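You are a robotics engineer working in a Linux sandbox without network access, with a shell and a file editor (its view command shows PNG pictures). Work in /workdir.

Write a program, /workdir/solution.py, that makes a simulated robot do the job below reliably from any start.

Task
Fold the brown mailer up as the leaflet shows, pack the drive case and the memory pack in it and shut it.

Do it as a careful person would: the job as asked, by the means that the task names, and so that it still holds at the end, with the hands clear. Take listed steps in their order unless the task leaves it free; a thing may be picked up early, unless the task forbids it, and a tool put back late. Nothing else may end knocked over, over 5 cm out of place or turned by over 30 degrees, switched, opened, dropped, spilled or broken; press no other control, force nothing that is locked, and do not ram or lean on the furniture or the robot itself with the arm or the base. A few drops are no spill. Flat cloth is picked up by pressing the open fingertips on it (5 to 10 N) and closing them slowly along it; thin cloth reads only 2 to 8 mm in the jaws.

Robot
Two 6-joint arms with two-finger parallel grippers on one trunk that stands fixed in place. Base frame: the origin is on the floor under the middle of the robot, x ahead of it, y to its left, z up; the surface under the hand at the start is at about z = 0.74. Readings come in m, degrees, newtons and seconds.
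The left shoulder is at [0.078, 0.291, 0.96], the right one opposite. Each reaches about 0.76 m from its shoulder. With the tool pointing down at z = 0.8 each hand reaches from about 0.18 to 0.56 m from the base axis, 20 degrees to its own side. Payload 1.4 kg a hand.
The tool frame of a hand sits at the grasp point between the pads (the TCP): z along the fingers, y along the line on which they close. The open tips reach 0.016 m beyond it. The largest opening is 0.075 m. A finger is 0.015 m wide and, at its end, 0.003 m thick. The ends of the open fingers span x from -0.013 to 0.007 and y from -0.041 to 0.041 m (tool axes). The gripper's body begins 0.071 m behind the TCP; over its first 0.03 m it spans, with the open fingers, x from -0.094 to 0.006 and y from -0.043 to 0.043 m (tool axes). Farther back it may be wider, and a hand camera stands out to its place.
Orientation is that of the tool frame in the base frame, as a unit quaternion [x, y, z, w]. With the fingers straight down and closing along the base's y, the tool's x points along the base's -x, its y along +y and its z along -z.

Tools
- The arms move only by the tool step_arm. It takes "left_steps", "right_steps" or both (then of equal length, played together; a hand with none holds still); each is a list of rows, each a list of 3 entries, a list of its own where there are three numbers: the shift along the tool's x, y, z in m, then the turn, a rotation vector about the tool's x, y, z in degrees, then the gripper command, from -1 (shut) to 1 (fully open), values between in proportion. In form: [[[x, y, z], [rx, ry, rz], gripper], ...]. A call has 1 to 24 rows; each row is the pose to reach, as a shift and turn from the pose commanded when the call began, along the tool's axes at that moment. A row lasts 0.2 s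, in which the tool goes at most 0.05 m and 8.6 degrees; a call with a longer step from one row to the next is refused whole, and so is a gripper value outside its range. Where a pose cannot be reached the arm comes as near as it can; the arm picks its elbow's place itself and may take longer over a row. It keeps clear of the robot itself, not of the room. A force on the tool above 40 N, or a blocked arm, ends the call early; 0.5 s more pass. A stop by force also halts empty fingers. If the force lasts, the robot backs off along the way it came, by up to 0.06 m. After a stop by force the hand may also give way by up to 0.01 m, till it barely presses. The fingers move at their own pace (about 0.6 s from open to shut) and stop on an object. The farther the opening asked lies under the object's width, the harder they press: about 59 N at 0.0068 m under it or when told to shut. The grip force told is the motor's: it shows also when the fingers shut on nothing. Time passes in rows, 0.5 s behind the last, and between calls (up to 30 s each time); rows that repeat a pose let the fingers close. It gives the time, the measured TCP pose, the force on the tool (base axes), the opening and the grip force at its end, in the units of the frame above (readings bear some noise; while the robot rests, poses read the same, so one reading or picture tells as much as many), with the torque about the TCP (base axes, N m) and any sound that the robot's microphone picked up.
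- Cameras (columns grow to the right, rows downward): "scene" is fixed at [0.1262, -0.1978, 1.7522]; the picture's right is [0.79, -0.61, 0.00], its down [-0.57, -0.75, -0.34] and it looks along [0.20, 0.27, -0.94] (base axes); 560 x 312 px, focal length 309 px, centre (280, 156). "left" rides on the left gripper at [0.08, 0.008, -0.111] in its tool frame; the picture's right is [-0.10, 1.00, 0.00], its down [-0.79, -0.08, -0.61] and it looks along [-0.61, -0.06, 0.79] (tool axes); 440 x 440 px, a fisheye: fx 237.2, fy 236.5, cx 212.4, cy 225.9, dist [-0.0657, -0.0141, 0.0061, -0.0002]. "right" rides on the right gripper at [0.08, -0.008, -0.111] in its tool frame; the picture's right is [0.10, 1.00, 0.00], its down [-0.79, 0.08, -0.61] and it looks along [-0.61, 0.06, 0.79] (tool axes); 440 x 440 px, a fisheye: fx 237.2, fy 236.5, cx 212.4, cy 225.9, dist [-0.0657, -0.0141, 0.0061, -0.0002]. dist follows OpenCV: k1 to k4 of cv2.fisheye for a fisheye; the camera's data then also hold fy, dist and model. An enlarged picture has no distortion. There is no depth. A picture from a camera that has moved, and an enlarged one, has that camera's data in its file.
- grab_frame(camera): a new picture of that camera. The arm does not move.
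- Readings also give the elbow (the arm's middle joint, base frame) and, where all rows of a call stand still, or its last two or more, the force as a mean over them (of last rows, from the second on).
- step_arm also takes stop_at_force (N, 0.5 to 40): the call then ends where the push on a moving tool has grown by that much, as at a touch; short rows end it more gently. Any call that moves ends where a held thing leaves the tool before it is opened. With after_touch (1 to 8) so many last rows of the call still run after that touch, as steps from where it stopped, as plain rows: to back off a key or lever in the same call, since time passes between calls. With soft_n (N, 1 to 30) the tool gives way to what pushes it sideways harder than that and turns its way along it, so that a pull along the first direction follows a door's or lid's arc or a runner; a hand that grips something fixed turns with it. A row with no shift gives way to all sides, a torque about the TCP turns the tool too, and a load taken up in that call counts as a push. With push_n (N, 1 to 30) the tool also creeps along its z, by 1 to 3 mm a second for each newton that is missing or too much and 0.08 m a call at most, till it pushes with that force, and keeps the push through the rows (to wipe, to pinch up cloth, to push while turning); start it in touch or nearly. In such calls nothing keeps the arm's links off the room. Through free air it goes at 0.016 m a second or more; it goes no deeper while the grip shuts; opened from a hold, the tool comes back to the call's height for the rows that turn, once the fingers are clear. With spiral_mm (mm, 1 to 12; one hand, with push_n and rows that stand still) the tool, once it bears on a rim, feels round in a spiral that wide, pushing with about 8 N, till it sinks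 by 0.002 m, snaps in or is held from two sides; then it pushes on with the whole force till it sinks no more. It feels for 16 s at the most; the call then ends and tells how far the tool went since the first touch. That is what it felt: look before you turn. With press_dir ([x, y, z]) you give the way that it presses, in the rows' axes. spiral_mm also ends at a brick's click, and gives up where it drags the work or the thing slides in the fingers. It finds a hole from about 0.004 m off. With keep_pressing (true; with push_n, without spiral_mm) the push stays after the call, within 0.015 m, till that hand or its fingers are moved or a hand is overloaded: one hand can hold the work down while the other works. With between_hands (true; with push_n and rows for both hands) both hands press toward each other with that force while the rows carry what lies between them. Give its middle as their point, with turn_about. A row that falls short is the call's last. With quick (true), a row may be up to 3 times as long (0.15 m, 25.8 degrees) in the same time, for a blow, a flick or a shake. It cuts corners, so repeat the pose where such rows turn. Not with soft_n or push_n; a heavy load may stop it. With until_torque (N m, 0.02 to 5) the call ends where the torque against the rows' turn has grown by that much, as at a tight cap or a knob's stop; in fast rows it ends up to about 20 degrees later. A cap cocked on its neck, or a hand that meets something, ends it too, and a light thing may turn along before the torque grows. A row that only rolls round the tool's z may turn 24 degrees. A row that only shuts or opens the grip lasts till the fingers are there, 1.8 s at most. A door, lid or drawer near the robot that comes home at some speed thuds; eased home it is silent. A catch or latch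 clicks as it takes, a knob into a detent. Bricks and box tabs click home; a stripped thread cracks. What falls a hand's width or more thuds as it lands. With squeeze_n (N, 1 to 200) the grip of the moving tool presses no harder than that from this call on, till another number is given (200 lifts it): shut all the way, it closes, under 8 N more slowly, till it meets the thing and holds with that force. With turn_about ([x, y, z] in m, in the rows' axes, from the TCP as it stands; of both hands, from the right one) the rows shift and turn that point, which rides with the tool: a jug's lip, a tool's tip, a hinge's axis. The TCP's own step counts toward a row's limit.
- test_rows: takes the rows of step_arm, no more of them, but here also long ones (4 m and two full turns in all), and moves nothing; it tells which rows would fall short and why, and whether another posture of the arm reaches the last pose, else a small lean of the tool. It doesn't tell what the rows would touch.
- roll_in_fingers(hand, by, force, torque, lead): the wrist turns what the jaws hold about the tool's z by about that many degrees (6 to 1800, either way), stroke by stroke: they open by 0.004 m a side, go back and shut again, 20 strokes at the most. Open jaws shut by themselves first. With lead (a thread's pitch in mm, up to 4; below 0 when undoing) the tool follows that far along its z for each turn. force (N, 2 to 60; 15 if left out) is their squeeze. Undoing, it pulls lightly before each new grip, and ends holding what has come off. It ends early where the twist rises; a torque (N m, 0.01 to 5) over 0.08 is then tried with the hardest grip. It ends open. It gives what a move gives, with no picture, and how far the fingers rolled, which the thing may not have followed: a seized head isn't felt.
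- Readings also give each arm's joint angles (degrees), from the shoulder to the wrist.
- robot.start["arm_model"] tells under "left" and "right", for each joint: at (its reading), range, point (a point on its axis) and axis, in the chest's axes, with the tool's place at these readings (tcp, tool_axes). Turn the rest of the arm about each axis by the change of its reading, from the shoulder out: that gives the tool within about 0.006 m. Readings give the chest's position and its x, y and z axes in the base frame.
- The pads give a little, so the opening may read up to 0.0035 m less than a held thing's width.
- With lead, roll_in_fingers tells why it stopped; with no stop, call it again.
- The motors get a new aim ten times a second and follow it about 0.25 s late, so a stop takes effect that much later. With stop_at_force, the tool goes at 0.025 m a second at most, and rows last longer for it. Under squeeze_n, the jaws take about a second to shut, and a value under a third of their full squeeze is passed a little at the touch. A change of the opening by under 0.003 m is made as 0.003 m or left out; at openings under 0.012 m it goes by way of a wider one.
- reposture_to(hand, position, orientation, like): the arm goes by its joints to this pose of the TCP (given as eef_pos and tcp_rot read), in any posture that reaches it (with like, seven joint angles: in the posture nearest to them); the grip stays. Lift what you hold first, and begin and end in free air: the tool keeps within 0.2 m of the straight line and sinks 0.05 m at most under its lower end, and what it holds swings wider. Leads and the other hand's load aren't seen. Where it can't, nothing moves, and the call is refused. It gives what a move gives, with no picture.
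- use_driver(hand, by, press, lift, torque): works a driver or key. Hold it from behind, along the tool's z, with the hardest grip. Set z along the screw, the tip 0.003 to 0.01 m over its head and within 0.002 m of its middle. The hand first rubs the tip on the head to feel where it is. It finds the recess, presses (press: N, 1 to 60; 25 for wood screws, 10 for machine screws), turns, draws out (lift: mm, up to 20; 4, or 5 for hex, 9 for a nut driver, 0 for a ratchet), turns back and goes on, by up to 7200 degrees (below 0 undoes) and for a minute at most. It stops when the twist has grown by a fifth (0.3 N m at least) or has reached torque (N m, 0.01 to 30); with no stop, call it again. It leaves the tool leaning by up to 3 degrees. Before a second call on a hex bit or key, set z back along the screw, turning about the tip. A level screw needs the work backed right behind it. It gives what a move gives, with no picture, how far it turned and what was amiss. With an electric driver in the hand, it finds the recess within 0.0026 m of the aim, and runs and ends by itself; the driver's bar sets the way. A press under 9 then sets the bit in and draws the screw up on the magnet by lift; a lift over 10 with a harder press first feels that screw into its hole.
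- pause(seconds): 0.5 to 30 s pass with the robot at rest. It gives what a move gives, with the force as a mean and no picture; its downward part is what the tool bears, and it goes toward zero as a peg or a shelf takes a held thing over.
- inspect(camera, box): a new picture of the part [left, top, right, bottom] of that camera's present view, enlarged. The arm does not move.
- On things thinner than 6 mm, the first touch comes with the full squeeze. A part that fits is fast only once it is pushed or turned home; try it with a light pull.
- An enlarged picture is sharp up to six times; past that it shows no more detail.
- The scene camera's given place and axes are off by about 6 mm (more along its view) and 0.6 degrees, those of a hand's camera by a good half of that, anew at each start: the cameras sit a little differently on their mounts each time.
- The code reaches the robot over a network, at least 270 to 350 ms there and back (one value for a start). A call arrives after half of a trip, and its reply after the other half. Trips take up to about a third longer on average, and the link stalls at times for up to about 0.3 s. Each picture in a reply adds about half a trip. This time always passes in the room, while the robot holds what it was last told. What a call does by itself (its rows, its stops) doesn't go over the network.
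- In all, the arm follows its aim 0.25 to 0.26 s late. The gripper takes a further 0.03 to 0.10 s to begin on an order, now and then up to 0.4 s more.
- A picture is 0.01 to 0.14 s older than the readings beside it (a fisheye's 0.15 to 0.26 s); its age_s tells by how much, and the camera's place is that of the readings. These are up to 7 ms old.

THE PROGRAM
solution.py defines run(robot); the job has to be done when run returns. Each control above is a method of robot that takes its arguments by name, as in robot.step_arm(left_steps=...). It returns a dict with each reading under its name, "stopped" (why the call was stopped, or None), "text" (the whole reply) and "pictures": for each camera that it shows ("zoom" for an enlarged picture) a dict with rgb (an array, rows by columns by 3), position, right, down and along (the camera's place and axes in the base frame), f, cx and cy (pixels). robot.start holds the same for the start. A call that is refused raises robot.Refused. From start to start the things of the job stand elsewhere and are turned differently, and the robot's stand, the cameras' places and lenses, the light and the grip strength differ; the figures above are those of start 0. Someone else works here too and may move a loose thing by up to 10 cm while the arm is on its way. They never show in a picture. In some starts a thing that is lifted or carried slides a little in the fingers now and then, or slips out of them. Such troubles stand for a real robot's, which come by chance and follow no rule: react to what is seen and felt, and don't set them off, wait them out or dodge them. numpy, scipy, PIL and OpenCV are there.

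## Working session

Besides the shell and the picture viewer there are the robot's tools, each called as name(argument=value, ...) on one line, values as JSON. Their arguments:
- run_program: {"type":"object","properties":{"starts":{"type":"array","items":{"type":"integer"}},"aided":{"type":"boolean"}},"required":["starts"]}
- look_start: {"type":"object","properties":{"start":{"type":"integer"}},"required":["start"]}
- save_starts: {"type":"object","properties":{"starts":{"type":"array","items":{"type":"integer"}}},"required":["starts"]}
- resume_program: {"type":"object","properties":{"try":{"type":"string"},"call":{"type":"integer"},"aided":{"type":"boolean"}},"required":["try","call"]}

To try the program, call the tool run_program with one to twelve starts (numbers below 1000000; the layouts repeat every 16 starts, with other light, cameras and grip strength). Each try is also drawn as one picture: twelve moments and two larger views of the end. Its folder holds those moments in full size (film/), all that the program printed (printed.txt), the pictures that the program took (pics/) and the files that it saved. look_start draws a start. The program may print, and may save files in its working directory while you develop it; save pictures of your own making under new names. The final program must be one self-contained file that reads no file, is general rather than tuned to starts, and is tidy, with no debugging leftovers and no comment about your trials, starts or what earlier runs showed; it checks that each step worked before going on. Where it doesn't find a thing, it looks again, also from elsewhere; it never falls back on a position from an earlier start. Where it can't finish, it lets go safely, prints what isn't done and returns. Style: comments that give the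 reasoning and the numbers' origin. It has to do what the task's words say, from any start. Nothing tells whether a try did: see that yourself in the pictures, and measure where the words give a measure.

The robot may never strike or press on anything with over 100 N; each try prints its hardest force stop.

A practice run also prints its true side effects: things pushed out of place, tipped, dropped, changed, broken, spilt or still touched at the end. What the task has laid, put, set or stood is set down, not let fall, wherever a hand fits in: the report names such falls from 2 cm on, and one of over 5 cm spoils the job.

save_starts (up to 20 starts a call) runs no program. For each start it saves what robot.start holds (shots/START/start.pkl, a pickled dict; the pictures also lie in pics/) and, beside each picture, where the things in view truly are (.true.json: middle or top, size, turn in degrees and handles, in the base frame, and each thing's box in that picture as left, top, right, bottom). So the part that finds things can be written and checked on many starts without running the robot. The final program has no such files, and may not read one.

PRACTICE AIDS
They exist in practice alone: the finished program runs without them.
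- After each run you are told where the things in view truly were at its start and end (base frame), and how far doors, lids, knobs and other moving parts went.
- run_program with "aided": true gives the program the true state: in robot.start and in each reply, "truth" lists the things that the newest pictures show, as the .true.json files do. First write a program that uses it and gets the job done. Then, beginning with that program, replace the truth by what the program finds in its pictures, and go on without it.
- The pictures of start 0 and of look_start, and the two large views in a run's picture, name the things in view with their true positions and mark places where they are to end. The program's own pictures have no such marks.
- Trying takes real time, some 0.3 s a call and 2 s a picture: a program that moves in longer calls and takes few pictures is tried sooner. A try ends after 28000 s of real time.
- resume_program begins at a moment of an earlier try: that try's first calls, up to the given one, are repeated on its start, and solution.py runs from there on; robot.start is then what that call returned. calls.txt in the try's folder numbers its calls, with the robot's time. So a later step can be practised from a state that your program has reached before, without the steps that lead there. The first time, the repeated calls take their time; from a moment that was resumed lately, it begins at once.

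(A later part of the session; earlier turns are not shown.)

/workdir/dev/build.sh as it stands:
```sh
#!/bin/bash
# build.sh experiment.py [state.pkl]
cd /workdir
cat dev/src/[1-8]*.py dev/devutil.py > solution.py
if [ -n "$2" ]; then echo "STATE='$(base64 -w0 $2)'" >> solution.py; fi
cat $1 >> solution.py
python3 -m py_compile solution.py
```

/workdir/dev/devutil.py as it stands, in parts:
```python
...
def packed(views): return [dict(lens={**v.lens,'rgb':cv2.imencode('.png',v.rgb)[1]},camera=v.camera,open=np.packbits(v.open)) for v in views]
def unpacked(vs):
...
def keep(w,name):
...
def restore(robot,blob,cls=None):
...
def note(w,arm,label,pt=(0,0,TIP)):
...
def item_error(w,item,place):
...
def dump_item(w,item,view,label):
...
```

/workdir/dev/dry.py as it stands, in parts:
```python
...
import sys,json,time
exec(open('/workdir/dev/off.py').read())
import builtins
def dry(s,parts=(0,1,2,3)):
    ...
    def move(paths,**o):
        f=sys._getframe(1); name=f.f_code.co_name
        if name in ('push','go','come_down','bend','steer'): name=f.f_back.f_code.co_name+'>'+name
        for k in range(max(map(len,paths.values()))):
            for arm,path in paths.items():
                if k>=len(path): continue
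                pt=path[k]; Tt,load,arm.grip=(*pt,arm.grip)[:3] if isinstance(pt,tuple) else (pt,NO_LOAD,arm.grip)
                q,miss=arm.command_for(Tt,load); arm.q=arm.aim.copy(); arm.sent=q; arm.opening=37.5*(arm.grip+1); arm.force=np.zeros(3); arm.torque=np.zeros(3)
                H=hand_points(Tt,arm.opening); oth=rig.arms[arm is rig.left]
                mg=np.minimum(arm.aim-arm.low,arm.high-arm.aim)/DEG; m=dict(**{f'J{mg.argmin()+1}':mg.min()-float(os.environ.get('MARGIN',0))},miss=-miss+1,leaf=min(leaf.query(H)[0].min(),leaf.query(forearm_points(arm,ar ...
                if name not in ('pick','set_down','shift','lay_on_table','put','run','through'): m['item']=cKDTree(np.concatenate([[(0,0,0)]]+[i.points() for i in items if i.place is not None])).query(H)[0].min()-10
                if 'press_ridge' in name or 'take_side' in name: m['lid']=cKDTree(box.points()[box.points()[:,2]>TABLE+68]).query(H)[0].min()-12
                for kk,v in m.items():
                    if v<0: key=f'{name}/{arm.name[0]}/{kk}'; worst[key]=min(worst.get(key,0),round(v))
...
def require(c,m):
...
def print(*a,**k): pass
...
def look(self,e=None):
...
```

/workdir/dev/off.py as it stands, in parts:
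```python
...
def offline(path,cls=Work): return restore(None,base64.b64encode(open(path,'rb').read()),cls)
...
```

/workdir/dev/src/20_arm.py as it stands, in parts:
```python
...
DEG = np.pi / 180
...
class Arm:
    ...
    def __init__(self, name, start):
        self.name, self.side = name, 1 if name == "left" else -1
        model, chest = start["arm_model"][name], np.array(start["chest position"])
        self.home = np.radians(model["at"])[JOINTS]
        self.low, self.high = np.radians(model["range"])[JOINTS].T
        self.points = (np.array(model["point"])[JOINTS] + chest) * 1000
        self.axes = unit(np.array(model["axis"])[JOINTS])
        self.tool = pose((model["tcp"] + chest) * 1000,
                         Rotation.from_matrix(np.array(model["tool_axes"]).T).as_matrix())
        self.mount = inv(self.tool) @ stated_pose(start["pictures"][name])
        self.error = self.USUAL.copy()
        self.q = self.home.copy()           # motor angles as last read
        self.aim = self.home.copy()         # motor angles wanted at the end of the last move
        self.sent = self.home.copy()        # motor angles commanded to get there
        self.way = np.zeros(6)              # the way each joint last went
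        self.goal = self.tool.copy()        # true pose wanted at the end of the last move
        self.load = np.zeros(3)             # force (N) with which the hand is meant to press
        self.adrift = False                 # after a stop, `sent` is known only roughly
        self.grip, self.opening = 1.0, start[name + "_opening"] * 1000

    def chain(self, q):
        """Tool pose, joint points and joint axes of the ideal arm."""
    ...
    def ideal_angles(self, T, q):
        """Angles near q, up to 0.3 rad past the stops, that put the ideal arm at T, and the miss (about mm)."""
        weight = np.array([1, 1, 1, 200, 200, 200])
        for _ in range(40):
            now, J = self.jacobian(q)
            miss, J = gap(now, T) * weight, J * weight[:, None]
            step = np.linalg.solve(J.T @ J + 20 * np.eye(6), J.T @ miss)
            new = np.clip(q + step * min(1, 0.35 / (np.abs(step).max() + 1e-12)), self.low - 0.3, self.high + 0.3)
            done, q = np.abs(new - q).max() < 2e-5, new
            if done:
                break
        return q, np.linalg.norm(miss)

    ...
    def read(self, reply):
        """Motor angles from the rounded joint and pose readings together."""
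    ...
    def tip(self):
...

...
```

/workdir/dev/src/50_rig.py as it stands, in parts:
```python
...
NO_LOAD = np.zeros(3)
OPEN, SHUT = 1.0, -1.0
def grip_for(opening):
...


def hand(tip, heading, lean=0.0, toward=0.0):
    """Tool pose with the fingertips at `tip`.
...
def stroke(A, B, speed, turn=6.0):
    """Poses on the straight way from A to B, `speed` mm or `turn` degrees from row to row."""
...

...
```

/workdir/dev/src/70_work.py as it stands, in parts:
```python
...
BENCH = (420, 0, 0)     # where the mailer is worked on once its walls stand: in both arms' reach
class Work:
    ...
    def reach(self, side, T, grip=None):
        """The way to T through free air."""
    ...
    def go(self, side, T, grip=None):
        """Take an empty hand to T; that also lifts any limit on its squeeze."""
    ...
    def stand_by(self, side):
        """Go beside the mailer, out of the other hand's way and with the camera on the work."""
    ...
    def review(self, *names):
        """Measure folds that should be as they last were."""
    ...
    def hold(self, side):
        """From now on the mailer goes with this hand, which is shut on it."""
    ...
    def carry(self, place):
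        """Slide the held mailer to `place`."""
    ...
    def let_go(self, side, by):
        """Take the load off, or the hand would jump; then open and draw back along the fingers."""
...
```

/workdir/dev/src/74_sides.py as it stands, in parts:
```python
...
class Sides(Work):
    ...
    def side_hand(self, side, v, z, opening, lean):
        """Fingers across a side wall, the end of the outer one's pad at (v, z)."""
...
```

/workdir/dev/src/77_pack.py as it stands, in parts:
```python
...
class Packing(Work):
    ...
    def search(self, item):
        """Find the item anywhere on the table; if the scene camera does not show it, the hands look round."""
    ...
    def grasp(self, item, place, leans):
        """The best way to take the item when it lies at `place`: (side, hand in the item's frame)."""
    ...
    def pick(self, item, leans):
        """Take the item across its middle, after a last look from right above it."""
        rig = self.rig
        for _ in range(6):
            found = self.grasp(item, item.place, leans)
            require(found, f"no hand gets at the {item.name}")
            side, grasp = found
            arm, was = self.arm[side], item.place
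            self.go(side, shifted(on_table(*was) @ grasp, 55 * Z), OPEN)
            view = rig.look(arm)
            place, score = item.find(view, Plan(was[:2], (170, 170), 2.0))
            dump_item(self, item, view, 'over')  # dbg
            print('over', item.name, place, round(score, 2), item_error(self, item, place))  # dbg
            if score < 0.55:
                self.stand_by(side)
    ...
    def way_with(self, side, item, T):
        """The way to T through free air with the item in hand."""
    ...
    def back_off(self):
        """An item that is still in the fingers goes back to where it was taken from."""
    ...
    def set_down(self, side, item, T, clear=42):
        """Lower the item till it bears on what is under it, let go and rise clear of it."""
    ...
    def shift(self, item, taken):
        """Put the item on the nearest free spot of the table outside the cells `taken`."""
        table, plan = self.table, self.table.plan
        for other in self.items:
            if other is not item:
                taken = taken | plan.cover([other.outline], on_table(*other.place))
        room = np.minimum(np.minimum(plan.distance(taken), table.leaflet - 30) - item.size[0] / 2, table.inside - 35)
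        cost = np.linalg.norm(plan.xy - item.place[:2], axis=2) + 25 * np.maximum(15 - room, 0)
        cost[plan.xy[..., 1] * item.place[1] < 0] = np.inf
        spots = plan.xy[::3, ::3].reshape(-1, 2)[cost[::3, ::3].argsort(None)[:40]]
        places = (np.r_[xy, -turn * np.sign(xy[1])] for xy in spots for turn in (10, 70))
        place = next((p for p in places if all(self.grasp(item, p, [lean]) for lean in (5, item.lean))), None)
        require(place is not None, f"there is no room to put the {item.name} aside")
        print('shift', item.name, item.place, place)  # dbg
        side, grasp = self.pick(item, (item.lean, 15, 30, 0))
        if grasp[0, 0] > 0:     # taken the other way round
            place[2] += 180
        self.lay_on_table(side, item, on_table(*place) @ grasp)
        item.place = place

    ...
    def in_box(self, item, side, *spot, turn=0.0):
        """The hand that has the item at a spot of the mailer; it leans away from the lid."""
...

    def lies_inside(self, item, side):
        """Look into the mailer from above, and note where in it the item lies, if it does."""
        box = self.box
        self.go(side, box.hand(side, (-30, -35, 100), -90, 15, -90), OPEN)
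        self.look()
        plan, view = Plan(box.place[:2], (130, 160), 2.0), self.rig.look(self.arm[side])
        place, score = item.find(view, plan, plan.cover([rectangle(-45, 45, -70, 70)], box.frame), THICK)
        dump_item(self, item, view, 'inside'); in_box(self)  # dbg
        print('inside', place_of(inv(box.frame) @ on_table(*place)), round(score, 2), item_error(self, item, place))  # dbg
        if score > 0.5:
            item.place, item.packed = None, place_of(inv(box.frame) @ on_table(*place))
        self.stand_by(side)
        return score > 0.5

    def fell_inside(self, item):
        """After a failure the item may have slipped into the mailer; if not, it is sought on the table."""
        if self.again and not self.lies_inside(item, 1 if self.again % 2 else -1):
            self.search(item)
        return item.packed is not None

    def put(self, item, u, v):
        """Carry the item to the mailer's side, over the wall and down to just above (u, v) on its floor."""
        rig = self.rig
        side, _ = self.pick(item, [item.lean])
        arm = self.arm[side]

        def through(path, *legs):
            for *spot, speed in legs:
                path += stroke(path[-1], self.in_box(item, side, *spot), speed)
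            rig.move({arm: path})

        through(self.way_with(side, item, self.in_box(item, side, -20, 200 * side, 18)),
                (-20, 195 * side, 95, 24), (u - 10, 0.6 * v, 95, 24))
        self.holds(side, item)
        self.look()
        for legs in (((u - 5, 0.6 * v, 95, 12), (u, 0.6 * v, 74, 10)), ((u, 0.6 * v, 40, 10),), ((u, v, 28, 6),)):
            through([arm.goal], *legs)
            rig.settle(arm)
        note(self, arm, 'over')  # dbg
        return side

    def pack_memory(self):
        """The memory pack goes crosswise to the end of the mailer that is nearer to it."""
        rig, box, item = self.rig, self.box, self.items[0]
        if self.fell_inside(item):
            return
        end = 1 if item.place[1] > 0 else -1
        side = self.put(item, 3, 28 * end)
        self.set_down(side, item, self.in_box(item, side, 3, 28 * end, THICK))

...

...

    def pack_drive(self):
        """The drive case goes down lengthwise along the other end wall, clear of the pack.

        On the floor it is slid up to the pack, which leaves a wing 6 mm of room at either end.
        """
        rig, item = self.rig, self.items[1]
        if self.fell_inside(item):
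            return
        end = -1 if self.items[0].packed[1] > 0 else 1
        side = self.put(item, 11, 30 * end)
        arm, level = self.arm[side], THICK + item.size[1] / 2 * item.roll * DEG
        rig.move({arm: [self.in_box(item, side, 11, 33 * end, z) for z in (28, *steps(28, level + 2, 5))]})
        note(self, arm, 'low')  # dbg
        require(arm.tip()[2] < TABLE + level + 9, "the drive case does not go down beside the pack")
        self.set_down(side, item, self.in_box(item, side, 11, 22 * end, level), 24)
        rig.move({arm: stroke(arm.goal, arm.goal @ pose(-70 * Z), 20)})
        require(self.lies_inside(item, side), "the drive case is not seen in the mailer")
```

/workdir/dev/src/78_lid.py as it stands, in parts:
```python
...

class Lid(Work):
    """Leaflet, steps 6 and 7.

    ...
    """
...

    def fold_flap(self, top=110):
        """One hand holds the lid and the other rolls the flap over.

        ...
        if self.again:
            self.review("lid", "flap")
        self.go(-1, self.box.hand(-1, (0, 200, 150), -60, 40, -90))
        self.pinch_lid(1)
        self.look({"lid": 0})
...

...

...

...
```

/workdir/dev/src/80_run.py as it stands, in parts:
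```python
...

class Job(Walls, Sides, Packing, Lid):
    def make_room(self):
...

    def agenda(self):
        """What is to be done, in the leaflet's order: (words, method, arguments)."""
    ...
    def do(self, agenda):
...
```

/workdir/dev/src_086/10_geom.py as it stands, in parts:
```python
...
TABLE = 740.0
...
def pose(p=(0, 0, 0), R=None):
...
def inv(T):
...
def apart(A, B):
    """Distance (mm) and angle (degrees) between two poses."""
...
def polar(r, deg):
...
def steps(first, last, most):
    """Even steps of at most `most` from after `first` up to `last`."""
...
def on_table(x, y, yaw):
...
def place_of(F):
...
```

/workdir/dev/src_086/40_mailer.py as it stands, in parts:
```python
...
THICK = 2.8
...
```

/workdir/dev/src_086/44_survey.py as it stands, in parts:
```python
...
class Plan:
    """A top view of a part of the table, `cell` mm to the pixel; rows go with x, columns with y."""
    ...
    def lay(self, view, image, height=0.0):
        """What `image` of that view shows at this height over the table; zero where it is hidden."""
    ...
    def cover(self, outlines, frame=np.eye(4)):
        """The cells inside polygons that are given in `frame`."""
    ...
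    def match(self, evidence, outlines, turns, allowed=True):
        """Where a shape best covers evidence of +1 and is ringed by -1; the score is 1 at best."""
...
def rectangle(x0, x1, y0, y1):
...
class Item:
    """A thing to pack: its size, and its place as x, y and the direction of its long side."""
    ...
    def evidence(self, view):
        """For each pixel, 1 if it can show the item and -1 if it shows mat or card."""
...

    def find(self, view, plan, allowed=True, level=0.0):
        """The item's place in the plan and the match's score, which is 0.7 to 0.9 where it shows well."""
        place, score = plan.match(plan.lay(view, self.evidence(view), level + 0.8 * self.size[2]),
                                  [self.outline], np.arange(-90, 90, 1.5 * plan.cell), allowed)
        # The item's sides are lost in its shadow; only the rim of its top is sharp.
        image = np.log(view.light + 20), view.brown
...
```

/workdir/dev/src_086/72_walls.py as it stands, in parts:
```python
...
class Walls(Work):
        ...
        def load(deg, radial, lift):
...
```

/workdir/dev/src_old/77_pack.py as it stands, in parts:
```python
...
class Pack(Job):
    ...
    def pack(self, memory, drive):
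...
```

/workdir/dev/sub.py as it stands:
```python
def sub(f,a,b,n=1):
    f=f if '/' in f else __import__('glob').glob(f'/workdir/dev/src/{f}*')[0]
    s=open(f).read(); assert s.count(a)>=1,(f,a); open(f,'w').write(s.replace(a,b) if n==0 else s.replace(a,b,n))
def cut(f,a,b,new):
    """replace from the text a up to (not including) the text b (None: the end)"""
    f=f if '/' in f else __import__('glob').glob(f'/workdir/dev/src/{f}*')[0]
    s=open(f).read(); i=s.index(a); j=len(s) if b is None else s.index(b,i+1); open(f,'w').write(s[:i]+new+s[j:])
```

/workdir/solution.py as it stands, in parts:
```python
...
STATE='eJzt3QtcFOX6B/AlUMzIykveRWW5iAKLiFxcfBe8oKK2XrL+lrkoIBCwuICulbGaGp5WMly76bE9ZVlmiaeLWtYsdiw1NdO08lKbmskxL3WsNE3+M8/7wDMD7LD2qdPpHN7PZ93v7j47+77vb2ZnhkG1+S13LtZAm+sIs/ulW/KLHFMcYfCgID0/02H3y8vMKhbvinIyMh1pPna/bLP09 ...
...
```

```bash
cd /workdir; export OMP_NUM_THREADS=1; cat dev/off.py; cat > /tmp/fp.py <<'E'
exec(open('/workdir/dev/off.py').read())
import builtins
items={i.name:i for i in [Item("memory pack", (84, 44, 17), white=True, squeeze=16, turn=0, lean=30, roll=0),Item("drive case", (104, 38, 16), white=False, squeeze=20, turn=90, lean=8, roll=14)]}
for f in sorted(glob.glob('/workdir/runs/0[89][0-9]_*/item*.pkl')):
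    d=pickle.load(open(f,'rb'))
    if d['label']!='inside': continue
    v=unpacked(d['views'])[0]; F=on_table(*d['box']['place']); plan=Plan(F[:2,3],(130,160),2.0)
    out=[]
    for it in items.values():
        p,s=it.find(v,plan,plan.cover([rectangle(-45,45,-70,70)],F),THICK); out.append((place_of(inv(F)@on_table(*p)).round(),round(float(s),2)))
    builtins.print(f[14:],d['name'][:3],out)
E
python3 /tmp/fp.py
```

```text
# offline access to the sources
import glob,pickle
exec(''.join(open(f).read() for f in sorted(glob.glob('/workdir/dev/src/[1-8]*.py')))+open('/workdir/dev/devutil.py').read())
import os,functools
from builtins import print
def offline(path,cls=Work): return restore(None,base64.b64encode(open(path,'rb').read()),cls)
@functools.cache
def table_of(start): return offline(sorted(glob.glob(f'/workdir/runs/*_start{start}/Walls.pkl'))[-1]).table
083_start1/item03.pkl mem [(array([  6., -51.,   5.]), 0.82), (array([  3., -52.,   5.]), 0.38)]
083_start1/item05.pkl dri [(array([ 17.,  31., -91.]), 0.61), (array([ 12.,  21., -90.]), 0.68)]
083_start14/item03.pkl mem [(array([  6., -49.,   5.]), 0.77), (array([  3., -51.,   5.]), 0.42)]
083_start3/item03.pkl mem [(array([  9., -49.,   5.]), 0.75), (array([  3., -50.,  11.]), 0.43)]
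083_start3/item05.pkl dri [(array([ 15.,  32., -88.]), 0.42), (array([ 11.,  22., -88.]), 0.75)]
083_start8/item03.pkl mem [(array([  7., -49.,   5.]), 0.89), (array([  3., -47.,   4.]), 0.35)]
083_start9/item04.pkl mem [(array([  3., -51.,   5.]), 0.82), (array([  2., -49.,   4.]), 0.34)]
083_start9/item06.pkl dri [(array([ 13.,  32., -91.]), 0.47), (array([  9.,  22., -90.]), 0.75)]
085_start100/item04.pkl mem [(array([  2., -49.,   4.]), 0.79), (array([  2., -46.,   3.]), 0.38)]
085_start100/item06.pkl dri [(array([  2., -49.,   3.]), 0.52), (array([  7.,  25., -90.]), 0.76)]
085_start101/item03.pkl mem [(array([  9., -51.,   5.]), 0.74), (array([  3., -54.,   6.]), 0.41)]
085_start101/item05.pkl dri [(array([ 15.,  34., -90.]), 0.44), (array([ 11.,  23., -90.]), 0.77)]
085_start102/item04.pkl mem [(array([  7., -52.,   6.]), 0.83), (array([  2., -51.,   5.]), 0.35)]
085_start102/item06.pkl dri [(array([  6., -54.,   4.]), 0.39), (array([ 11.,  20., -91.]), 0.79)]
085_start104/item03.pkl mem [(array([  3., -51.,   5.]), 0.86), (array([ -0., -52.,  11.]), 0.35)]
085_start104/item05.pkl dri [(array([  2., -53.,   5.]), 0.48), (array([ 10.,  22., -90.]), 0.72)]
085_start106/item03.pkl mem [(array([  6., -51.,   4.]), 0.66), (array([  2., -53.,   5.]), 0.41)]
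085_start106/item05.pkl dri [(array([  5., -51.,   4.]), 0.42), (array([  7.,  22., -90.]), 0.8)]
085_start107/item03.pkl mem [(array([  7., -52.,   5.]), 0.66), (array([  1., -55.,   5.]), 0.45)]
085_start107/item05.pkl dri [(array([  6., -53.,   5.]), 0.45), (array([  8.,  21., -90.]), 0.82)]
085_start108/item04.pkl mem [(array([  7., -24.,   9.]), 0.6), (array([ -2., -28.,   8.]), 0.46)]
085_start108/item06.pkl dri [(array([-8., -9., 79.]), 0.57), (array([ 16., -25.,   7.]), 0.47)]
085_start108/item07.pkl dri [(array([-10.,  -9.,  79.]), 0.55), (array([ -4.,  32., -81.]), 0.46)]
085_start108/item08.pkl dri [(array([  8., -23.,   9.]), 0.66), (array([ -2.,  31., -79.]), 0.78)]
085_start109/item03.pkl mem [(array([  8., -50.,   6.]), 0.65), (array([ 19., -50.,   6.]), 0.45)]
085_start109/item05.pkl dri [(array([  8., -51.,   4.]), 0.42), (array([  7.,  23., -90.]), 0.81)]
085_start114/item04.pkl mem [(array([  7., -48.,   5.]), 0.86), (array([  2., -46.,   4.]), 0.35)]
085_start114/item06.pkl dri [(array([  9.,  30., -90.]), 0.52), (array([  7.,  22., -88.]), 0.58)]
086_start103/item04.pkl mem [(array([ 46.,  -2., -48.]), 0.16), (array([ 43.,  -1., -46.]), 0.15)]
086_start103/item06.pkl mem [(array([ 44., -18.,  52.]), 0.26), (array([ 38.,   5., -95.]), 0.27)]
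086_start105/item04.pkl mem [(array([ -2., -49.,   0.]), 0.78), (array([  9., -46.,  -0.]), 0.42)]
086_start105/item06.pkl dri [(array([ -1., -50.,  -0.]), 0.48), (array([  8.,  22., -89.]), 0.8)]
086_start108/item04.pkl mem [(array([ -1., -50.,  -0.]), 0.7), (array([  9., -52.,  -0.]), 0.42)]
086_start108/item06.pkl dri [(array([ -1., -52.,  -0.]), 0.64), (array([ 10.,  22., -90.]), 0.83)]
086_start114/item04.pkl mem [(array([  3., -29.,  -0.]), 0.8), (array([  3., -34.,   0.]), 0.39)]
086_start114/item07.pkl dri [(array([  4., -30.,  -1.]), 0.82), (array([  3., -33.,  -2.]), 0.4)]
086_start114/item09.pkl dri [(array([  4., -29.,  -1.]), 0.82), (array([ 14., -33.,  -2.]), 0.39)]
089_start103/item04.pkl mem [(array([-41., -54., -93.]), 0.04), (array([-41., -67., -48.]), 0.04)]
089_start103/item06.pkl mem [(array([-57.,  -6.,  91.]), 0.01), (array([-42.,  13., -93.]), 0.03)]
089_start103/item08.pkl mem [(array([-41., -63., -91.]), 0.05), (array([-35., -62.,  48.]), 0.04)]
089_start110/item03.pkl mem [(array([-25., -69.,  28.]), 0.07), (array([-26., -66.,  33.]), 0.07)]
089_start110/item05.pkl mem [(array([-36.,  29.,  94.]), 0.02), (array([-42.,  21.,  90.]), 0.04)]
089_start110/item07.pkl mem [(array([-39., -58.,  91.]), 0.08), (array([-30., -67.,  37.]), 0.07)]
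089_start113/item03.pkl mem [(array([  5., -50.,   1.]), 0.73), (array([  3., -52.,   1.]), 0.44)]
089_start113/item05.pkl dri [(array([  3., -56.,  -9.]), 0.56), (array([  3., -63.,   0.]), 0.47)]
089_start113/item07.pkl dri [(array([  3., -58.,  -1.]), 0.48), (array([  7.,  16., -92.]), 0.71)]
089_start114/item04.pkl mem [(array([  1., -49.,  -0.]), 0.88), (array([  2., -46.,  -1.]), 0.34)]
089_start114/item06.pkl dri [(array([  2., -51.,  -1.]), 0.63), (array([  2., -56.,   0.]), 0.33)]
089_start114/item08.pkl dri [(array([  2., -49.,   0.]), 0.88), (array([  2., -47.,  -0.]), 0.34)]
089_start114/item10.pkl dri [(array([  2., -51.,  -1.]), 0.6), (array([  2., -57.,  12.]), 0.38)]
089_start115/item03.pkl mem [(array([  2., -51.,   0.]), 0.66), (array([  2., -53.,   0.]), 0.45)]
089_start115/item06.pkl dri [(array([ -1., -57., -11.]), 0.41), (array([  5.,  28., -90.]), 0.82)]
089_start117/item03.pkl mem [(array([  1., -48.,   0.]), 0.71), (array([  3., -50.,  -0.]), 0.4)]
089_start117/item05.pkl dri [(array([  2., -49.,  -0.]), 0.46), (array([  4., -56.,   5.]), 0.5)]
089_start117/item06.pkl dri [(array([  1., -49.,  -0.]), 0.74), (array([  3., -50.,  -0.]), 0.42)]
089_start117/item07.pkl dri [(array([  0., -50.,  -0.]), 0.43), (array([  2., -56.,   0.]), 0.5)]
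089_start127/item02.pkl mem [(array([  6., -49.,   0.]), 0.79), (array([  3., -47.,   1.]), 0.34)]
089_start127/item04.pkl dri [(array([  6., -50.,   0.]), 0.59), (array([  3., -54.,   0.]), 0.46)]
089_start127/item06.pkl dri [(array([  6., -48.,   0.]), 0.79), (array([  3., -46.,  -0.]), 0.35)]
089_start127/item08.pkl dri [(array([  6., -51.,  -0.]), 0.61), (array([  2., -56.,   2.]), 0.46)]
090_start111/item02.pkl mem [(array([  5., -47.,   1.]), 0.78), (array([  2., -45.,   0.]), 0.41)]
090_start111/item04.pkl dri [(array([  4., -54.,  -0.]), 0.44), (array([  6.,  19., -90.]), 0.82)]
```

```bash
cd /workdir; export OMP_NUM_THREADS=1; python3 - <<'E'
exec(open('dev/sub.py').read())
sub('44','''    def find(self, view, plan, allowed=True, level=0.0):
        """The item's place in the plan and the match's score, which is 0.7 to 0.9 where it shows well."""
        place, score = plan.match(plan.lay(view, self.evidence(view), level + 0.8 * self.size[2]),
                                  [self.outline], np.arange(-90, 90, 1.5 * plan.cell), allowed)
''','''    def find(self, view, plan, allowed=True, level=0.0, turns=None):
        """The item's place in the plan and the match's score, which is 0.7 to 0.9 where it shows well."""
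        turns = np.arange(-90, 90, 1.5 * plan.cell) if turns is None else turns
        place, score = plan.match(plan.lay(view, self.evidence(view), level + 0.8 * self.size[2]),
                                  [self.outline], turns, allowed)
''')
cut('77','    def lies_inside(','    def fell_inside','''    def lies_inside(self, item, side, level=THICK):
        """Look into the mailer from above, and note where in it the item lies, if it does."""
        box = self.box
        self.go(side, box.hand(side, (-30, -35, 100), -90, 15, -90), OPEN)
        self.look()
        plan, view = Plan(box.place[:2], (130, 160), 2.0), self.rig.look(self.arm[side])
        # Only turns count at which it fits between front and back wall; so the pack cannot pass for the case.
        turns = [box.place[2] + a for a in range(0, 180, 3) if np.abs(polar(1, a)) @ item.size[:2] < 103]
        place, score = item.find(view, plan, plan.cover([rectangle(-45, 45, -70, 70)], box.frame), level, turns)
        dump_item(self, item, view, 'inside'); in_box(self)  # dbg
        print('inside', place_of(inv(box.frame) @ on_table(*place)), round(score, 2), item_error(self, item, place))  # dbg
        if score > 0.45:        # walls and fingers hide a part of it
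            item.place, item.packed = None, place_of(inv(box.frame) @ on_table(*place))
        self.stand_by(side)
        return item.packed is not None

''')
sub('77',"            if other is not item:\n","            if other is not item and other.packed is None:\n")
sub('77','''        rig = self.rig
        side, _ = self.pick(item, [item.lean])
''','''        rig = self.rig
        if not self.grasp(item, item.place, [item.lean]):       # it was moved, or has slipped, close to something
            self.shift(item, self.table.plan.cover([rectangle(-90, 80, -190, 190)], self.box.frame))
        side, _ = self.pick(item, [item.lean])
''')
cut('77','    def pack_drive(',None,'''    def pack_drive(self):
        """The drive case goes down lengthwise along the other end wall, clear of the pack.

        On the floor it is slid up to the pack, which leaves a wing 6 mm of room at either end.
        If the pack has not got to its end, the case is laid on top of it.
        """
        rig, (pack, item) = self.rig, self.items
        end = -1 if pack.packed[1] > 0 else 1
        beside = abs(pack.packed[1]) - np.abs(polar(0.5, pack.packed[2])) @ pack.size[1::-1] > 20
        floor = THICK if beside else THICK + pack.size[2]
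        if self.fell_inside(item, floor):
            return
        v, level = 22 * end if beside else np.clip(pack.packed[1], -24, 24), floor + item.size[1] / 2 * item.roll * DEG
        side = self.put(item, 11, 30 * end if beside else v, 28 if beside else 36)
        arm = self.arm[side]
        if beside:
            rig.move({arm: [self.in_box(item, side, 11, 33 * end, z) for z in (28, *steps(28, level + 2, 5))]})
            note(self, arm, 'low')  # dbg
            require(arm.tip()[2] < TABLE + level + 9, "the drive case does not go down beside the pack")
        self.set_down(side, item, self.in_box(item, side, 11, v, level), 24)
        rig.move({arm: stroke(arm.goal, arm.goal @ pose(-70 * Z), 20)})
        require(self.lies_inside(item, side, floor), "the drive case is not seen in the mailer")


''')
sub('77','''    def fell_inside(self, item):
        """After a failure the item may have slipped into the mailer; if not, it is sought on the table."""
        if self.again and not self.lies_inside(item, 1 if self.again % 2 else -1):''','''    def fell_inside(self, item, level=THICK):
        """After a failure the item may be in the mailer all the same; if not, it is sought on the table."""
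        if self.again and not self.lies_inside(item, 1 if self.again % 2 else -1, level):''')
sub('77','''    def put(self, item, u, v):
        """Carry the item to the mailer's side, over the wall and down to just above (u, v) on its floor."""''','''    def put(self, item, u, v, z):
        """Carry the item to the mailer's side, over the wall and down to (u, v, z) in it."""''')
sub('77',"((u, v, 28, 6),)):","((u, v, z, 6),)):")
sub('77',"self.put(item, 3, 28 * end)","self.put(item, 3, 28 * end, 28)")
sub('78','''    def fold_flap(self, top=110):''','''    def square_up(self):
        """The lid takes all the reach that the arms have, so the mailer must stand right on the bench."""
        mm, deg = apart(self.box.frame, on_table(*BENCH))
        if mm > 12 or deg > 3:
            over, T = (self.side_hand(1, 106, z, 32, 0) for z in (88, 34))      # stays above the items
            self.rig.move({self.rig.left: self.reach(1, over, grip_for(32)) + [over] + stroke(over, T, 10)
                           + [(T, NO_LOAD, SHUT)] * 5})
            self.hold(1)
            self.carry(BENCH)
            self.let_go(1, 60)
            self.stand_by(1)
            self.look()

    def fold_flap(self, top=110):''')
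sub('78','''            self.review("lid", "flap")
        self.go(-1,''','''            self.review("lid", "flap")
        self.square_up()
        self.go(-1,''')
sub('78','class Lid(Work):','class Lid(Sides):')
sub('80','class Job(Walls, Sides, Packing, Lid):','class Job(Walls, Packing, Lid):')
E
sed -i 's/turns)$/turns)/' dev/src/77_pack.py; sed -i 's/p,s=it.find(v,plan,plan.cover(\[rectangle(-45,45,-70,70)\],F),THICK)/p,s=it.find(v,plan,plan.cover([rectangle(-45,45,-70,70)],F),THICK,[d["box"]["place"][2] + a for a in range(0, 180, 3) if np.abs(polar(1, a)) @ it.size[:2] < 103])/' /tmp/fp.py; python3 /tmp/fp.py | sed 's/array//g' | awk '{print}' | cut -c1-120 | grep -v "^08[35]" ; python3 /tmp/fp.py | grep "085_start1\(14\|08\)"
```

```text
086_start103/item04.pkl mem [(([ 53.,  -9., 137.]), 0.15), (([ 47.,  -2., 139.]), 0.15)]
086_start103/item06.pkl mem [(([ 45., -18.,  51.]), 0.25), (([38.,  5., 86.]), 0.26)]
086_start105/item04.pkl mem [(([ -1., -49.,   0.]), 0.78), (([ -3., -39., 138.]), 0.22)]
086_start105/item06.pkl dri [(([ -1., -50.,  -0.]), 0.49), (([ 9., 23., 91.]), 0.82)]
086_start108/item04.pkl mem [(([ -1., -50.,   0.]), 0.7), (([ 28., -20.,  90.]), 0.24)]
086_start108/item06.pkl dri [(([ -1., -52.,  -0.]), 0.64), (([11., 22., 90.]), 0.84)]
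086_start114/item04.pkl mem [(([  3., -29.,  -0.]), 0.8), (([-27., -57.,  80.]), 0.23)]
086_start114/item07.pkl dri [(([  4., -29.,  -1.]), 0.83), (([-25., -49.,  79.]), 0.23)]
086_start114/item09.pkl dri [(([  4., -28.,  -1.]), 0.83), (([-24., -59.,  76.]), 0.26)]
089_start103/item04.pkl mem [(([-41., -59.,  88.]), 0.04), (([-46., -66., 128.]), 0.04)]
089_start103/item06.pkl mem [(([-55., -13.,  92.]), 0.01), (([-43.,  13.,  90.]), 0.03)]
089_start103/item08.pkl mem [(([-41., -63.,  89.]), 0.05), (([-41., -68.,  47.]), 0.04)]
089_start110/item03.pkl mem [(([-30., -69.,  29.]), 0.07), (([-32., -70.,  51.]), 0.06)]
089_start110/item05.pkl mem [(([-36.,  30.,  85.]), 0.02), (([-42.,   2.,  89.]), 0.04)]
089_start110/item07.pkl mem [(([-39., -59.,  92.]), 0.08), (([-29., -67.,  51.]), 0.06)]
089_start113/item03.pkl mem [(([  5., -50.,   0.]), 0.73), (([ 28., -20.,  90.]), 0.24)]
089_start113/item05.pkl dri [(([  3., -55., 173.]), 0.56), (([-27., -61.,  58.]), 0.29)]
089_start113/item07.pkl dri [(([  3., -58., 179.]), 0.48), (([ 6., 16., 88.]), 0.69)]
089_start114/item04.pkl mem [(([  1., -49.,  -0.]), 0.88), (([  9., -43.,  40.]), 0.17)]
089_start114/item06.pkl dri [(([  1., -51.,  -1.]), 0.63), (([ -4., -57.,  38.]), 0.23)]
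089_start114/item08.pkl dri [(([  2., -50.,   0.]), 0.88), (([  8., -45.,  37.]), 0.18)]
089_start114/item10.pkl dri [(([  1., -51.,  -1.]), 0.6), (([  0., -62.,  40.]), 0.25)]
089_start115/item03.pkl mem [(([  2., -51.,   0.]), 0.66), (([  5., -43., 138.]), 0.26)]
089_start115/item06.pkl dri [(([ -1., -58., 169.]), 0.41), (([ 5., 28., 90.]), 0.84)]
089_start117/item03.pkl mem [(([  1., -48.,   0.]), 0.71), (([ 27., -18.,  87.]), 0.22)]
089_start117/item05.pkl dri [(([  1., -48.,  -0.]), 0.45), (([ -1., -53.,  44.]), 0.31)]
089_start117/item06.pkl dri [(([  2., -49.,  -0.]), 0.74), (([ -5., -43., 142.]), 0.24)]
089_start117/item07.pkl dri [(([  0., -50., 180.]), 0.43), (([-11., -55.,  39.]), 0.3)]
089_start127/item02.pkl mem [(([  6., -49.,   0.]), 0.79), (([ 28., -18.,  91.]), 0.17)]
089_start127/item04.pkl dri [(([   6.,  -50., -180.]), 0.59), (([  9., -53., 138.]), 0.24)]
089_start127/item06.pkl dri [(([  6., -48.,   1.]), 0.79), (([-18., -20.,  91.]), 0.18)]
089_start127/item08.pkl dri [(([  6., -51.,  -1.]), 0.61), (([-19., -63.,  49.]), 0.25)]
090_start111/item02.pkl mem [(([  5., -47.,   0.]), 0.78), (([ -2., -42., 144.]), 0.2)]
090_start111/item04.pkl dri [(([  4., -54.,  -0.]), 0.44), (([ 6., 19., 90.]), 0.83)]
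085_start108/item04.pkl mem [(array([  7., -24.,   9.]), 0.59), (array([  1., -38.,  36.]), 0.32)]
085_start108/item06.pkl dri [(array([-9., -8., 80.]), 0.57), (array([-3., 31., 98.]), 0.45)]
085_start108/item07.pkl dri [(array([ -7., -10.,  82.]), 0.55), (array([-4., 28., 99.]), 0.47)]
085_start108/item08.pkl dri [(array([  8., -24.,   9.]), 0.66), (array([ -2.,  31., 100.]), 0.76)]
085_start114/item04.pkl mem [(array([  7., -48.,   4.]), 0.84), (array([  8., -37.,  43.]), 0.18)]
085_start114/item06.pkl dri [(array([ 3., 30., 92.]), 0.53), (array([ 7., 23., 92.]), 0.59)]
```

```bash
cd /workdir; export OMP_NUM_THREADS=1; python3 - <<'E'
exec(open('dev/sub.py').read())
sub('77',"if score > 0.45:  ","if score > 0.42:  ")
sub('77',"pack.size[1::-1] > 20","pack.size[1::-1] > 18")
sub('77',"np.clip(pack.packed[1], -24, 24)","np.clip(pack.packed[1], -26, 26)")
E
cat > dev/x3.py <<'E'
def run_really(robot):
    w=restore(robot,STATE); rig=w.rig
    w.let_go(1,70); w.stand_by(1); w.hold(-1); w.carry((408,-14,7)); w.let_go(-1,70); w.stand_by(-1); w.look({'lid':0})
    pack,drive=w.items
    side=w.put(pack,3,-28,28); w.set_down(side,pack,w.in_box(pack,side,3,-28,THICK)); w.back_off(); w.lies_inside(pack,side)
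    keep(w,'drop')
    side,_=w.pick(drive,[drive.lean]); arm=w.arm[side]
    path=w.way_with(side,drive,w.in_box(drive,side,-5,195*side,18,turn=20)); path+=stroke(path[-1],w.in_box(drive,side,0,195*side,25,turn=20),24)
    rig.move({arm:path}); rig.carrying=None; rig.move({arm:[(arm.goal,NO_LOAD,OPEN)]*3}); w.back_off(); w.search(drive)
    w.do(w.agenda()[10:])
E
dev/build.sh dev/x3.py runs/087_start111/press_ridgeR.pkl; python3 dev/dry.py 0 5;  CAL=runs/089_start112/crease.pkl SHIFT="(-15,25,8)" python3 dev/dry.py 0
```

```text
0 375 mem->[ 320. -284.  250.] {'fold_wing/r/miss': -3}
5 425 dri->[548. 340. 170.] {'fold_wing/r/miss': -22}
0 375 mem->[ 320. -284.  250.] {'fold_ear/r/miss': -2, 'fold_wing/r/miss': -1}
```

```bash
cd /workdir; export OMP_NUM_THREADS=1; sed 's/                H=hand_points(Tt,arm.opening);/                if name=="fold_wing" and arm.name=="right": builtins.print(k,Tt[:3,3].round(),(arm.aim\/DEG).round(),round(miss,1))\n&/' dev/dry.py > /tmp/dry2.py; python3 /tmp/dry2.py 5; python3 - <<'E'
exec(open('/workdir/dev/off.py').read())
w=offline('runs/087_start111/press_ridgeR.pkl'); print(w.rig.right.low/DEG,w.rig.right.high/DEG)
E
```

```text
0 [ 436. -112.  986.] [ 15.  -2. 127.   2.  46. -74.] 0.0
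1 [ 436. -112. 1009.] [ 15.  -4. 123.   7.  46. -74.] 0.0
2 [ 445. -116. 1009.] [ 13.  -0. 117.  14.  43. -76.] 0.0
3 [ 455. -121. 1009.] [ 11.   4. 111.  21.  42. -77.] 0.0
4 [ 464. -126. 1010.] [ 10.   8. 105.  28.  40. -78.] 0.0
5 [ 474. -131. 1010.] [  9.  12.  98.  35.  38. -79.] 0.0
6 [ 484. -135. 1010.] [  7.  16.  91.  41.  36. -80.] 0.0
7 [ 493. -140. 1010.] [  6.  21.  84.  48.  34. -81.] 0.0
8 [ 503. -145. 1009.] [  5.  26.  76.  55.  33. -82.] 0.0
9 [ 512. -150. 1009.] [  4.  31.  68.  62.  31. -82.] 0.0
10 [ 522. -154. 1009.] [  3.  37.  59.  69.  29. -83.] 0.0
11 [ 532. -159. 1009.] [  2.  50.  36.  87.  28. -81.] 23.4
12 [ 531. -159.  988.] [  2.  44.  52.  74.  27. -84.] 0.0
13 [ 531. -159.  967.] [  2.  45.  55.  72.  28. -84.] 0.0
14 [ 532. -159.  946.] [  2.  47.  57.  70.  28. -84.] 0.0
15 [ 532. -159.  925.] [  2.  49.  59.  68.  28. -85.] 0.0
16 [ 532. -159.  904.] [  2.  51.  60.  67.  28. -85.] 0.0
17 [ 532. -159.  882.] [  2.  53.  60.  66.  28. -86.] 0.0
18 [ 532. -159.  861.] [  2.  56.  60.  65.  28. -86.] 0.0
19 [ 532. -148.  856.] [  3.  55.  62.  60.  28. -84.] 0.0
20 [ 532. -137.  850.] [  5.  55.  64.  56.  28. -81.] 0.0
21 [ 532. -137.  850.] [  5.  55.  64.  56.  28. -81.] 0.0
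22 [ 522. -137.  850.] [  5.  52.  69.  54.  28. -81.] 0.0
5 425 dri->[548. 340. 170.] {'fold_wing/r/miss': -22}
[-148.  -88.    2.  -88.    2. -118.] [173. 118. 175.  88. 178. 118.]
```

```bash
cd /workdir; export OMP_NUM_THREADS=1; sed 's/                q,miss=arm.command_for(Tt,load);/                q0=arm.aim.copy()\n                if arm.angles_for(Tt,q0)[1]>5: I=inv(arm.foot(arm.error))@Tt; builtins.print(q0\/DEG,[(a\/DEG,m) for a,m in (arm.ideal_angles(I,q0),arm.ideal_angles(I,arm.home),arm.within_stops(Tt,q0))])\n&/' dev/dry.py > /tmp/dry2.py; python3 /tmp/dry2.py 5
```

```text
[  2.6  37.2  59.3  69.1  29.2 -82.7] [(array([  1.7,  60.3,  19.2, 101.5,  27.9, -86.1]), np.float64(25.49921930291554)), (array([  1.8,  71.3,  -3.5, 105.2,  27.8, -85. ]), np.float64(7.255458721776711)), (array([  1.5,  50.3,  36.5,  87. ,  27.6, -80.8]), np.float64(23.36135581946285))]
5 425 dri->[548. 340. 170.] {'fold_wing/r/miss': -22}
```

```bash
cd /workdir; export OMP_NUM_THREADS=1; python3 - <<'E'
exec(open('/workdir/dev/off.py').read())
w=offline('runs/087_start111/press_ridgeR.pkl'); a=w.rig.right
for j in range(0,80,5):
    q=np.array([0,40,j,60,28,-80])*DEG; P=a.chain(q)[1]; print(j,np.linalg.norm(P[3]-P[1]).round(1),end='; ')
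E
echo; grep -h "joint angles" runs/085_*/log.txt runs/089_start11[357]/log.txt | sed 's/.*\[//;s/\]//' | awk -F, '{print int($4/5)*5}' | sort -n | uniq -c | head -8
```

```text
0 512.6; 5 514.8; 10 516.0; 15 516.3; 20 515.5; 25 513.8; 30 511.1; 35 507.4; 40 502.8; 45 497.2; 50 490.7; 55 483.2; 60 474.8; 65 465.6; 70 455.4; 75 444.3; 
      1 15
      4 25
      4 30
     10 35
     20 40
     21 45
     21 50
     13 55
```

```bash
cd /workdir; export OMP_NUM_THREADS=1; grep -h -B12 "joint angles: \[[^,]*, [^,]*, 0.0, \(1\|2\|3\)[0-9]\.[0-9]," runs/085_*/log.txt runs/089_start11[357]/log.txt | grep '^#' | sed 's/#[0-9]* //;s/\] .*//' | sort | uniq -c
python3 - <<'E'
exec(open('dev/sub.py').read())
sub('20','''            step = np.linalg.solve(J.T @ J + 20 * np.eye(6), J.T @ miss)
            q = np.clip(q + step''','''            step = np.linalg.solve(J.T @ J + 200 * np.eye(6), J.T @ miss)
            q = np.clip(q + step''')
sub('20','''        self.points = (np''','''        self.low[2] = 28 * DEG              # the elbow is straight at 14 degrees
        self.points = (np''')
E
python3 dev/dry.py 0 5 9 14;  CAL=runs/089_start112/crease.pkl python3 dev/dry.py 5 8
```

```text
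      4 grab_frame ['look', 'calibrate', 'survey', 'run', 'run', '<module>'
      4 grab_frame ['look', 'look', 'review', 'secure', 'fold_ears', 'succeeds'
      4 step_arm ['send', 'move', 'fly', 'calibrate', 'survey', 'run'
      2 step_arm ['send', 'move', 'fold_ear', 'fold_ears', 'succeeds', 'do'
      2 step_arm ['send', 'move', 'go', 'pick', 'put', 'pack_drive'
      1 step_arm ['send', 'move', 'lay_on_table', 'shift', 'clear_away', 'make_room'
      3 step_arm ['send', 'move', 'nudge_lid', 'close_side', 'succeeds', 'do'
      2 step_arm ['send', 'move', 'set_down', 'lay_on_table', 'shift', 'clear_away'
      2 step_arm ['send', 'settle', 'pick', 'put', 'pack_drive', 'succeeds'
0 375 mem->[ 320. -284.  250.] {'fold_wing/r/miss': -1}
5 425 dri->[548. 340. 170.] {'fold_wing/r/miss': -1}
9 340 dri->[296. 292. -10.] {'fold_wing/r/miss': -1}
14 335 mem->[ 332. -380.   10.] {'fold_wing/r/miss': -1}
5 425 dri->[548. 340. 170.] {'fold_ear/r/miss': -1, 'fold_wing/r/miss': -2}
8 430 dri->[548. 340. -10.] {'fold_ear/r/miss': -1, 'fold_wing/r/miss': -2}
```

```bash
cd /workdir; dev/build.sh dev/x3.py runs/087_start111/press_ridgeR.pkl
```

```text
(no output)
```

resume_program(try="087_start111", call=304, aided=true)

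```text
start 111: the program ran to its end; ended at 1181 s after 344 calls; force stops 0; side effects: none; picture: runs/091_start111/film.png
truly, at the start (base frame, m): brown mailer middle [0.358, -0.137, 0.741], turned -48.0 degrees; drive case middle [0.315, 0.313, 0.748], turned -173.0 degrees; brown mailer inside top [0.361, -0.135, 0.743], turned -48.0 degrees; memory pack middle [0.293, -0.359, 0.748], turned 133.0 degrees; brown mailer left inner wall middle [0.23, 0.005, 0.741], turned to 0.0 degrees (shut 90.0, open 0.0); brown mailer left wall top middle [0.252, -0.02, 0.741], turned to 0.0 degrees (shut 90.0, open 0.0); brown mailer front wall middle [0.295, -0.193, 0.741], turned to 0.0 degrees (shut 90.0, open 0.0); brown mailer left outer wall middle [0.275, -0.045, 0.741], turned to -0.0 degrees (shut 90.0, open 0.0); brown mailer right front ear middle [0.372, -0.277, 0.741], turned to -0.0 degrees (shut 90.0, open 0.0); brown mailer left back ear middle [0.344, 0.003, 0.741], turned to 0.0 degrees (shut 90.0, open 0.0); brown mailer right outer wall middle [0.44, -0.23, 0.741], turned to -0.0 degrees (shut 90.0, open 0.0); brown mailer left front ear middle [0.22, -0.108, 0.741], turned to -0.0 degrees (shut 90.0, open 0.0); brown mailer right wall top middle [0.463, -0.255, 0.741], turned to 0.0 degrees (shut 90.0, open 0.0); brown mailer left lid wing middle [0.413, 0.052, 0.741], turned to 0.0 degrees (shut 90.0, open 0.0); brown mailer right inner wall middle [0.485, -0.28, 0.741], turned to 0.0 degrees (shut 90.0, open 0.0); brown mailer back wall middle [0.421, -0.081, 0.741], turned to -0.0 degrees (shut 90.0, open 0.0)
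truly, at the end (base frame, m): brown mailer middle [0.445, 0.015, 0.741], turned -101.0 degrees; brown mailer left wall top middle [0.463, 0.104, 0.803], turned to 81.2 degrees (shut 90.0, open 0.0); brown mailer left outer wall middle [0.463, 0.107, 0.772], turned to 89.6 degrees (shut 90.0, open 0.0); brown mailer left inner wall middle [0.462, 0.1, 0.774], turned to 98.0 degrees (shut 90.0, open 0.0); brown mailer left lid wing middle [0.462, 0.096, 0.778], turned to 89.0 degrees (shut 90.0, open 0.0); brown mailer right wall top middle [0.427, -0.073, 0.803], turned to 81.4 degrees (shut 90.0, open 0.0); brown mailer right outer wall middle [0.427, -0.076, 0.772], turned to 89.6 degrees (shut 90.0, open 0.0); brown mailer right inner wall middle [0.428, -0.069, 0.774], turned to 97.8 degrees (shut 90.0, open 0.0); brown mailer right lid wing middle [0.43, -0.066, 0.778], turned to 89.0 degrees (shut 90.0, open 0.0); brown mailer lid middle [0.445, 0.015, 0.8], turned to 91.5 degrees (shut 90.0, open 0.0); brown mailer front wall middle [0.392, 0.026, 0.772], turned to 89.3 degrees (shut 90.0, open 0.0); brown mailer tuck flap middle [0.395, 0.025, 0.771], turned to 88.1 degrees (shut 90.0, open 0.0); brown mailer back wall middle [0.497, 0.005, 0.772], turned to 91.1 degrees (shut 90.0, open 0.0); mailer leaflet middle [0.719, -0.113, 0.873], turned -99.0 degrees
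truly, parts that move: brown mailer left inner wall turns from 90 (shut) to 0 (open) degrees: 0 at the start, 0 to 99.8 on the way, 98 at the end; brown mailer left wall top turns from 90 (shut) to 0 (open) degrees: 0 at the start, 0 to 81.2 on the way, 81.2 at the end; brown mailer front wall turns from 90 (shut) to 0 (open) degrees: 0 at the start, 0 to 91.3 on the way, 89.3 at the end; brown mailer left outer wall turns from 90 (shut) to 0 (open) degrees: -0 at the start, -0 to 90.1 on the way, 89.6 at the end; brown mailer right front ear turns from 90 (shut) to 0 (open) degrees: -0 at the start, -0 to 90 on the way, 90 at the end; brown mailer left back ear turns from 90 (shut) to 0 (open) degrees: 0 at the start, 0 to 89.6 on the way, 89.5 at the end; brown mailer right outer wall turns from 90 (shut) to 0 (open) degrees: -0 at the start, -0 to 90.4 on the way, 89.6 at the end; brown mailer left front ear turns from 90 (shut) to 0 (open) degrees: -0 at the start, -0 to 89.6 on the way, 89.5 at the end
Trouble in packing the drive case: stopped in row 4 (left hand): the held thing left the tool; the commanded pose is now the measured one.
Trouble in shutting the lid: the lid does not stay shut.
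Trouble in shutting the lid: the flap did not go in.
Trouble in shutting the lid: the flap did not go in.
The mailer is folded, packed and shut.
```

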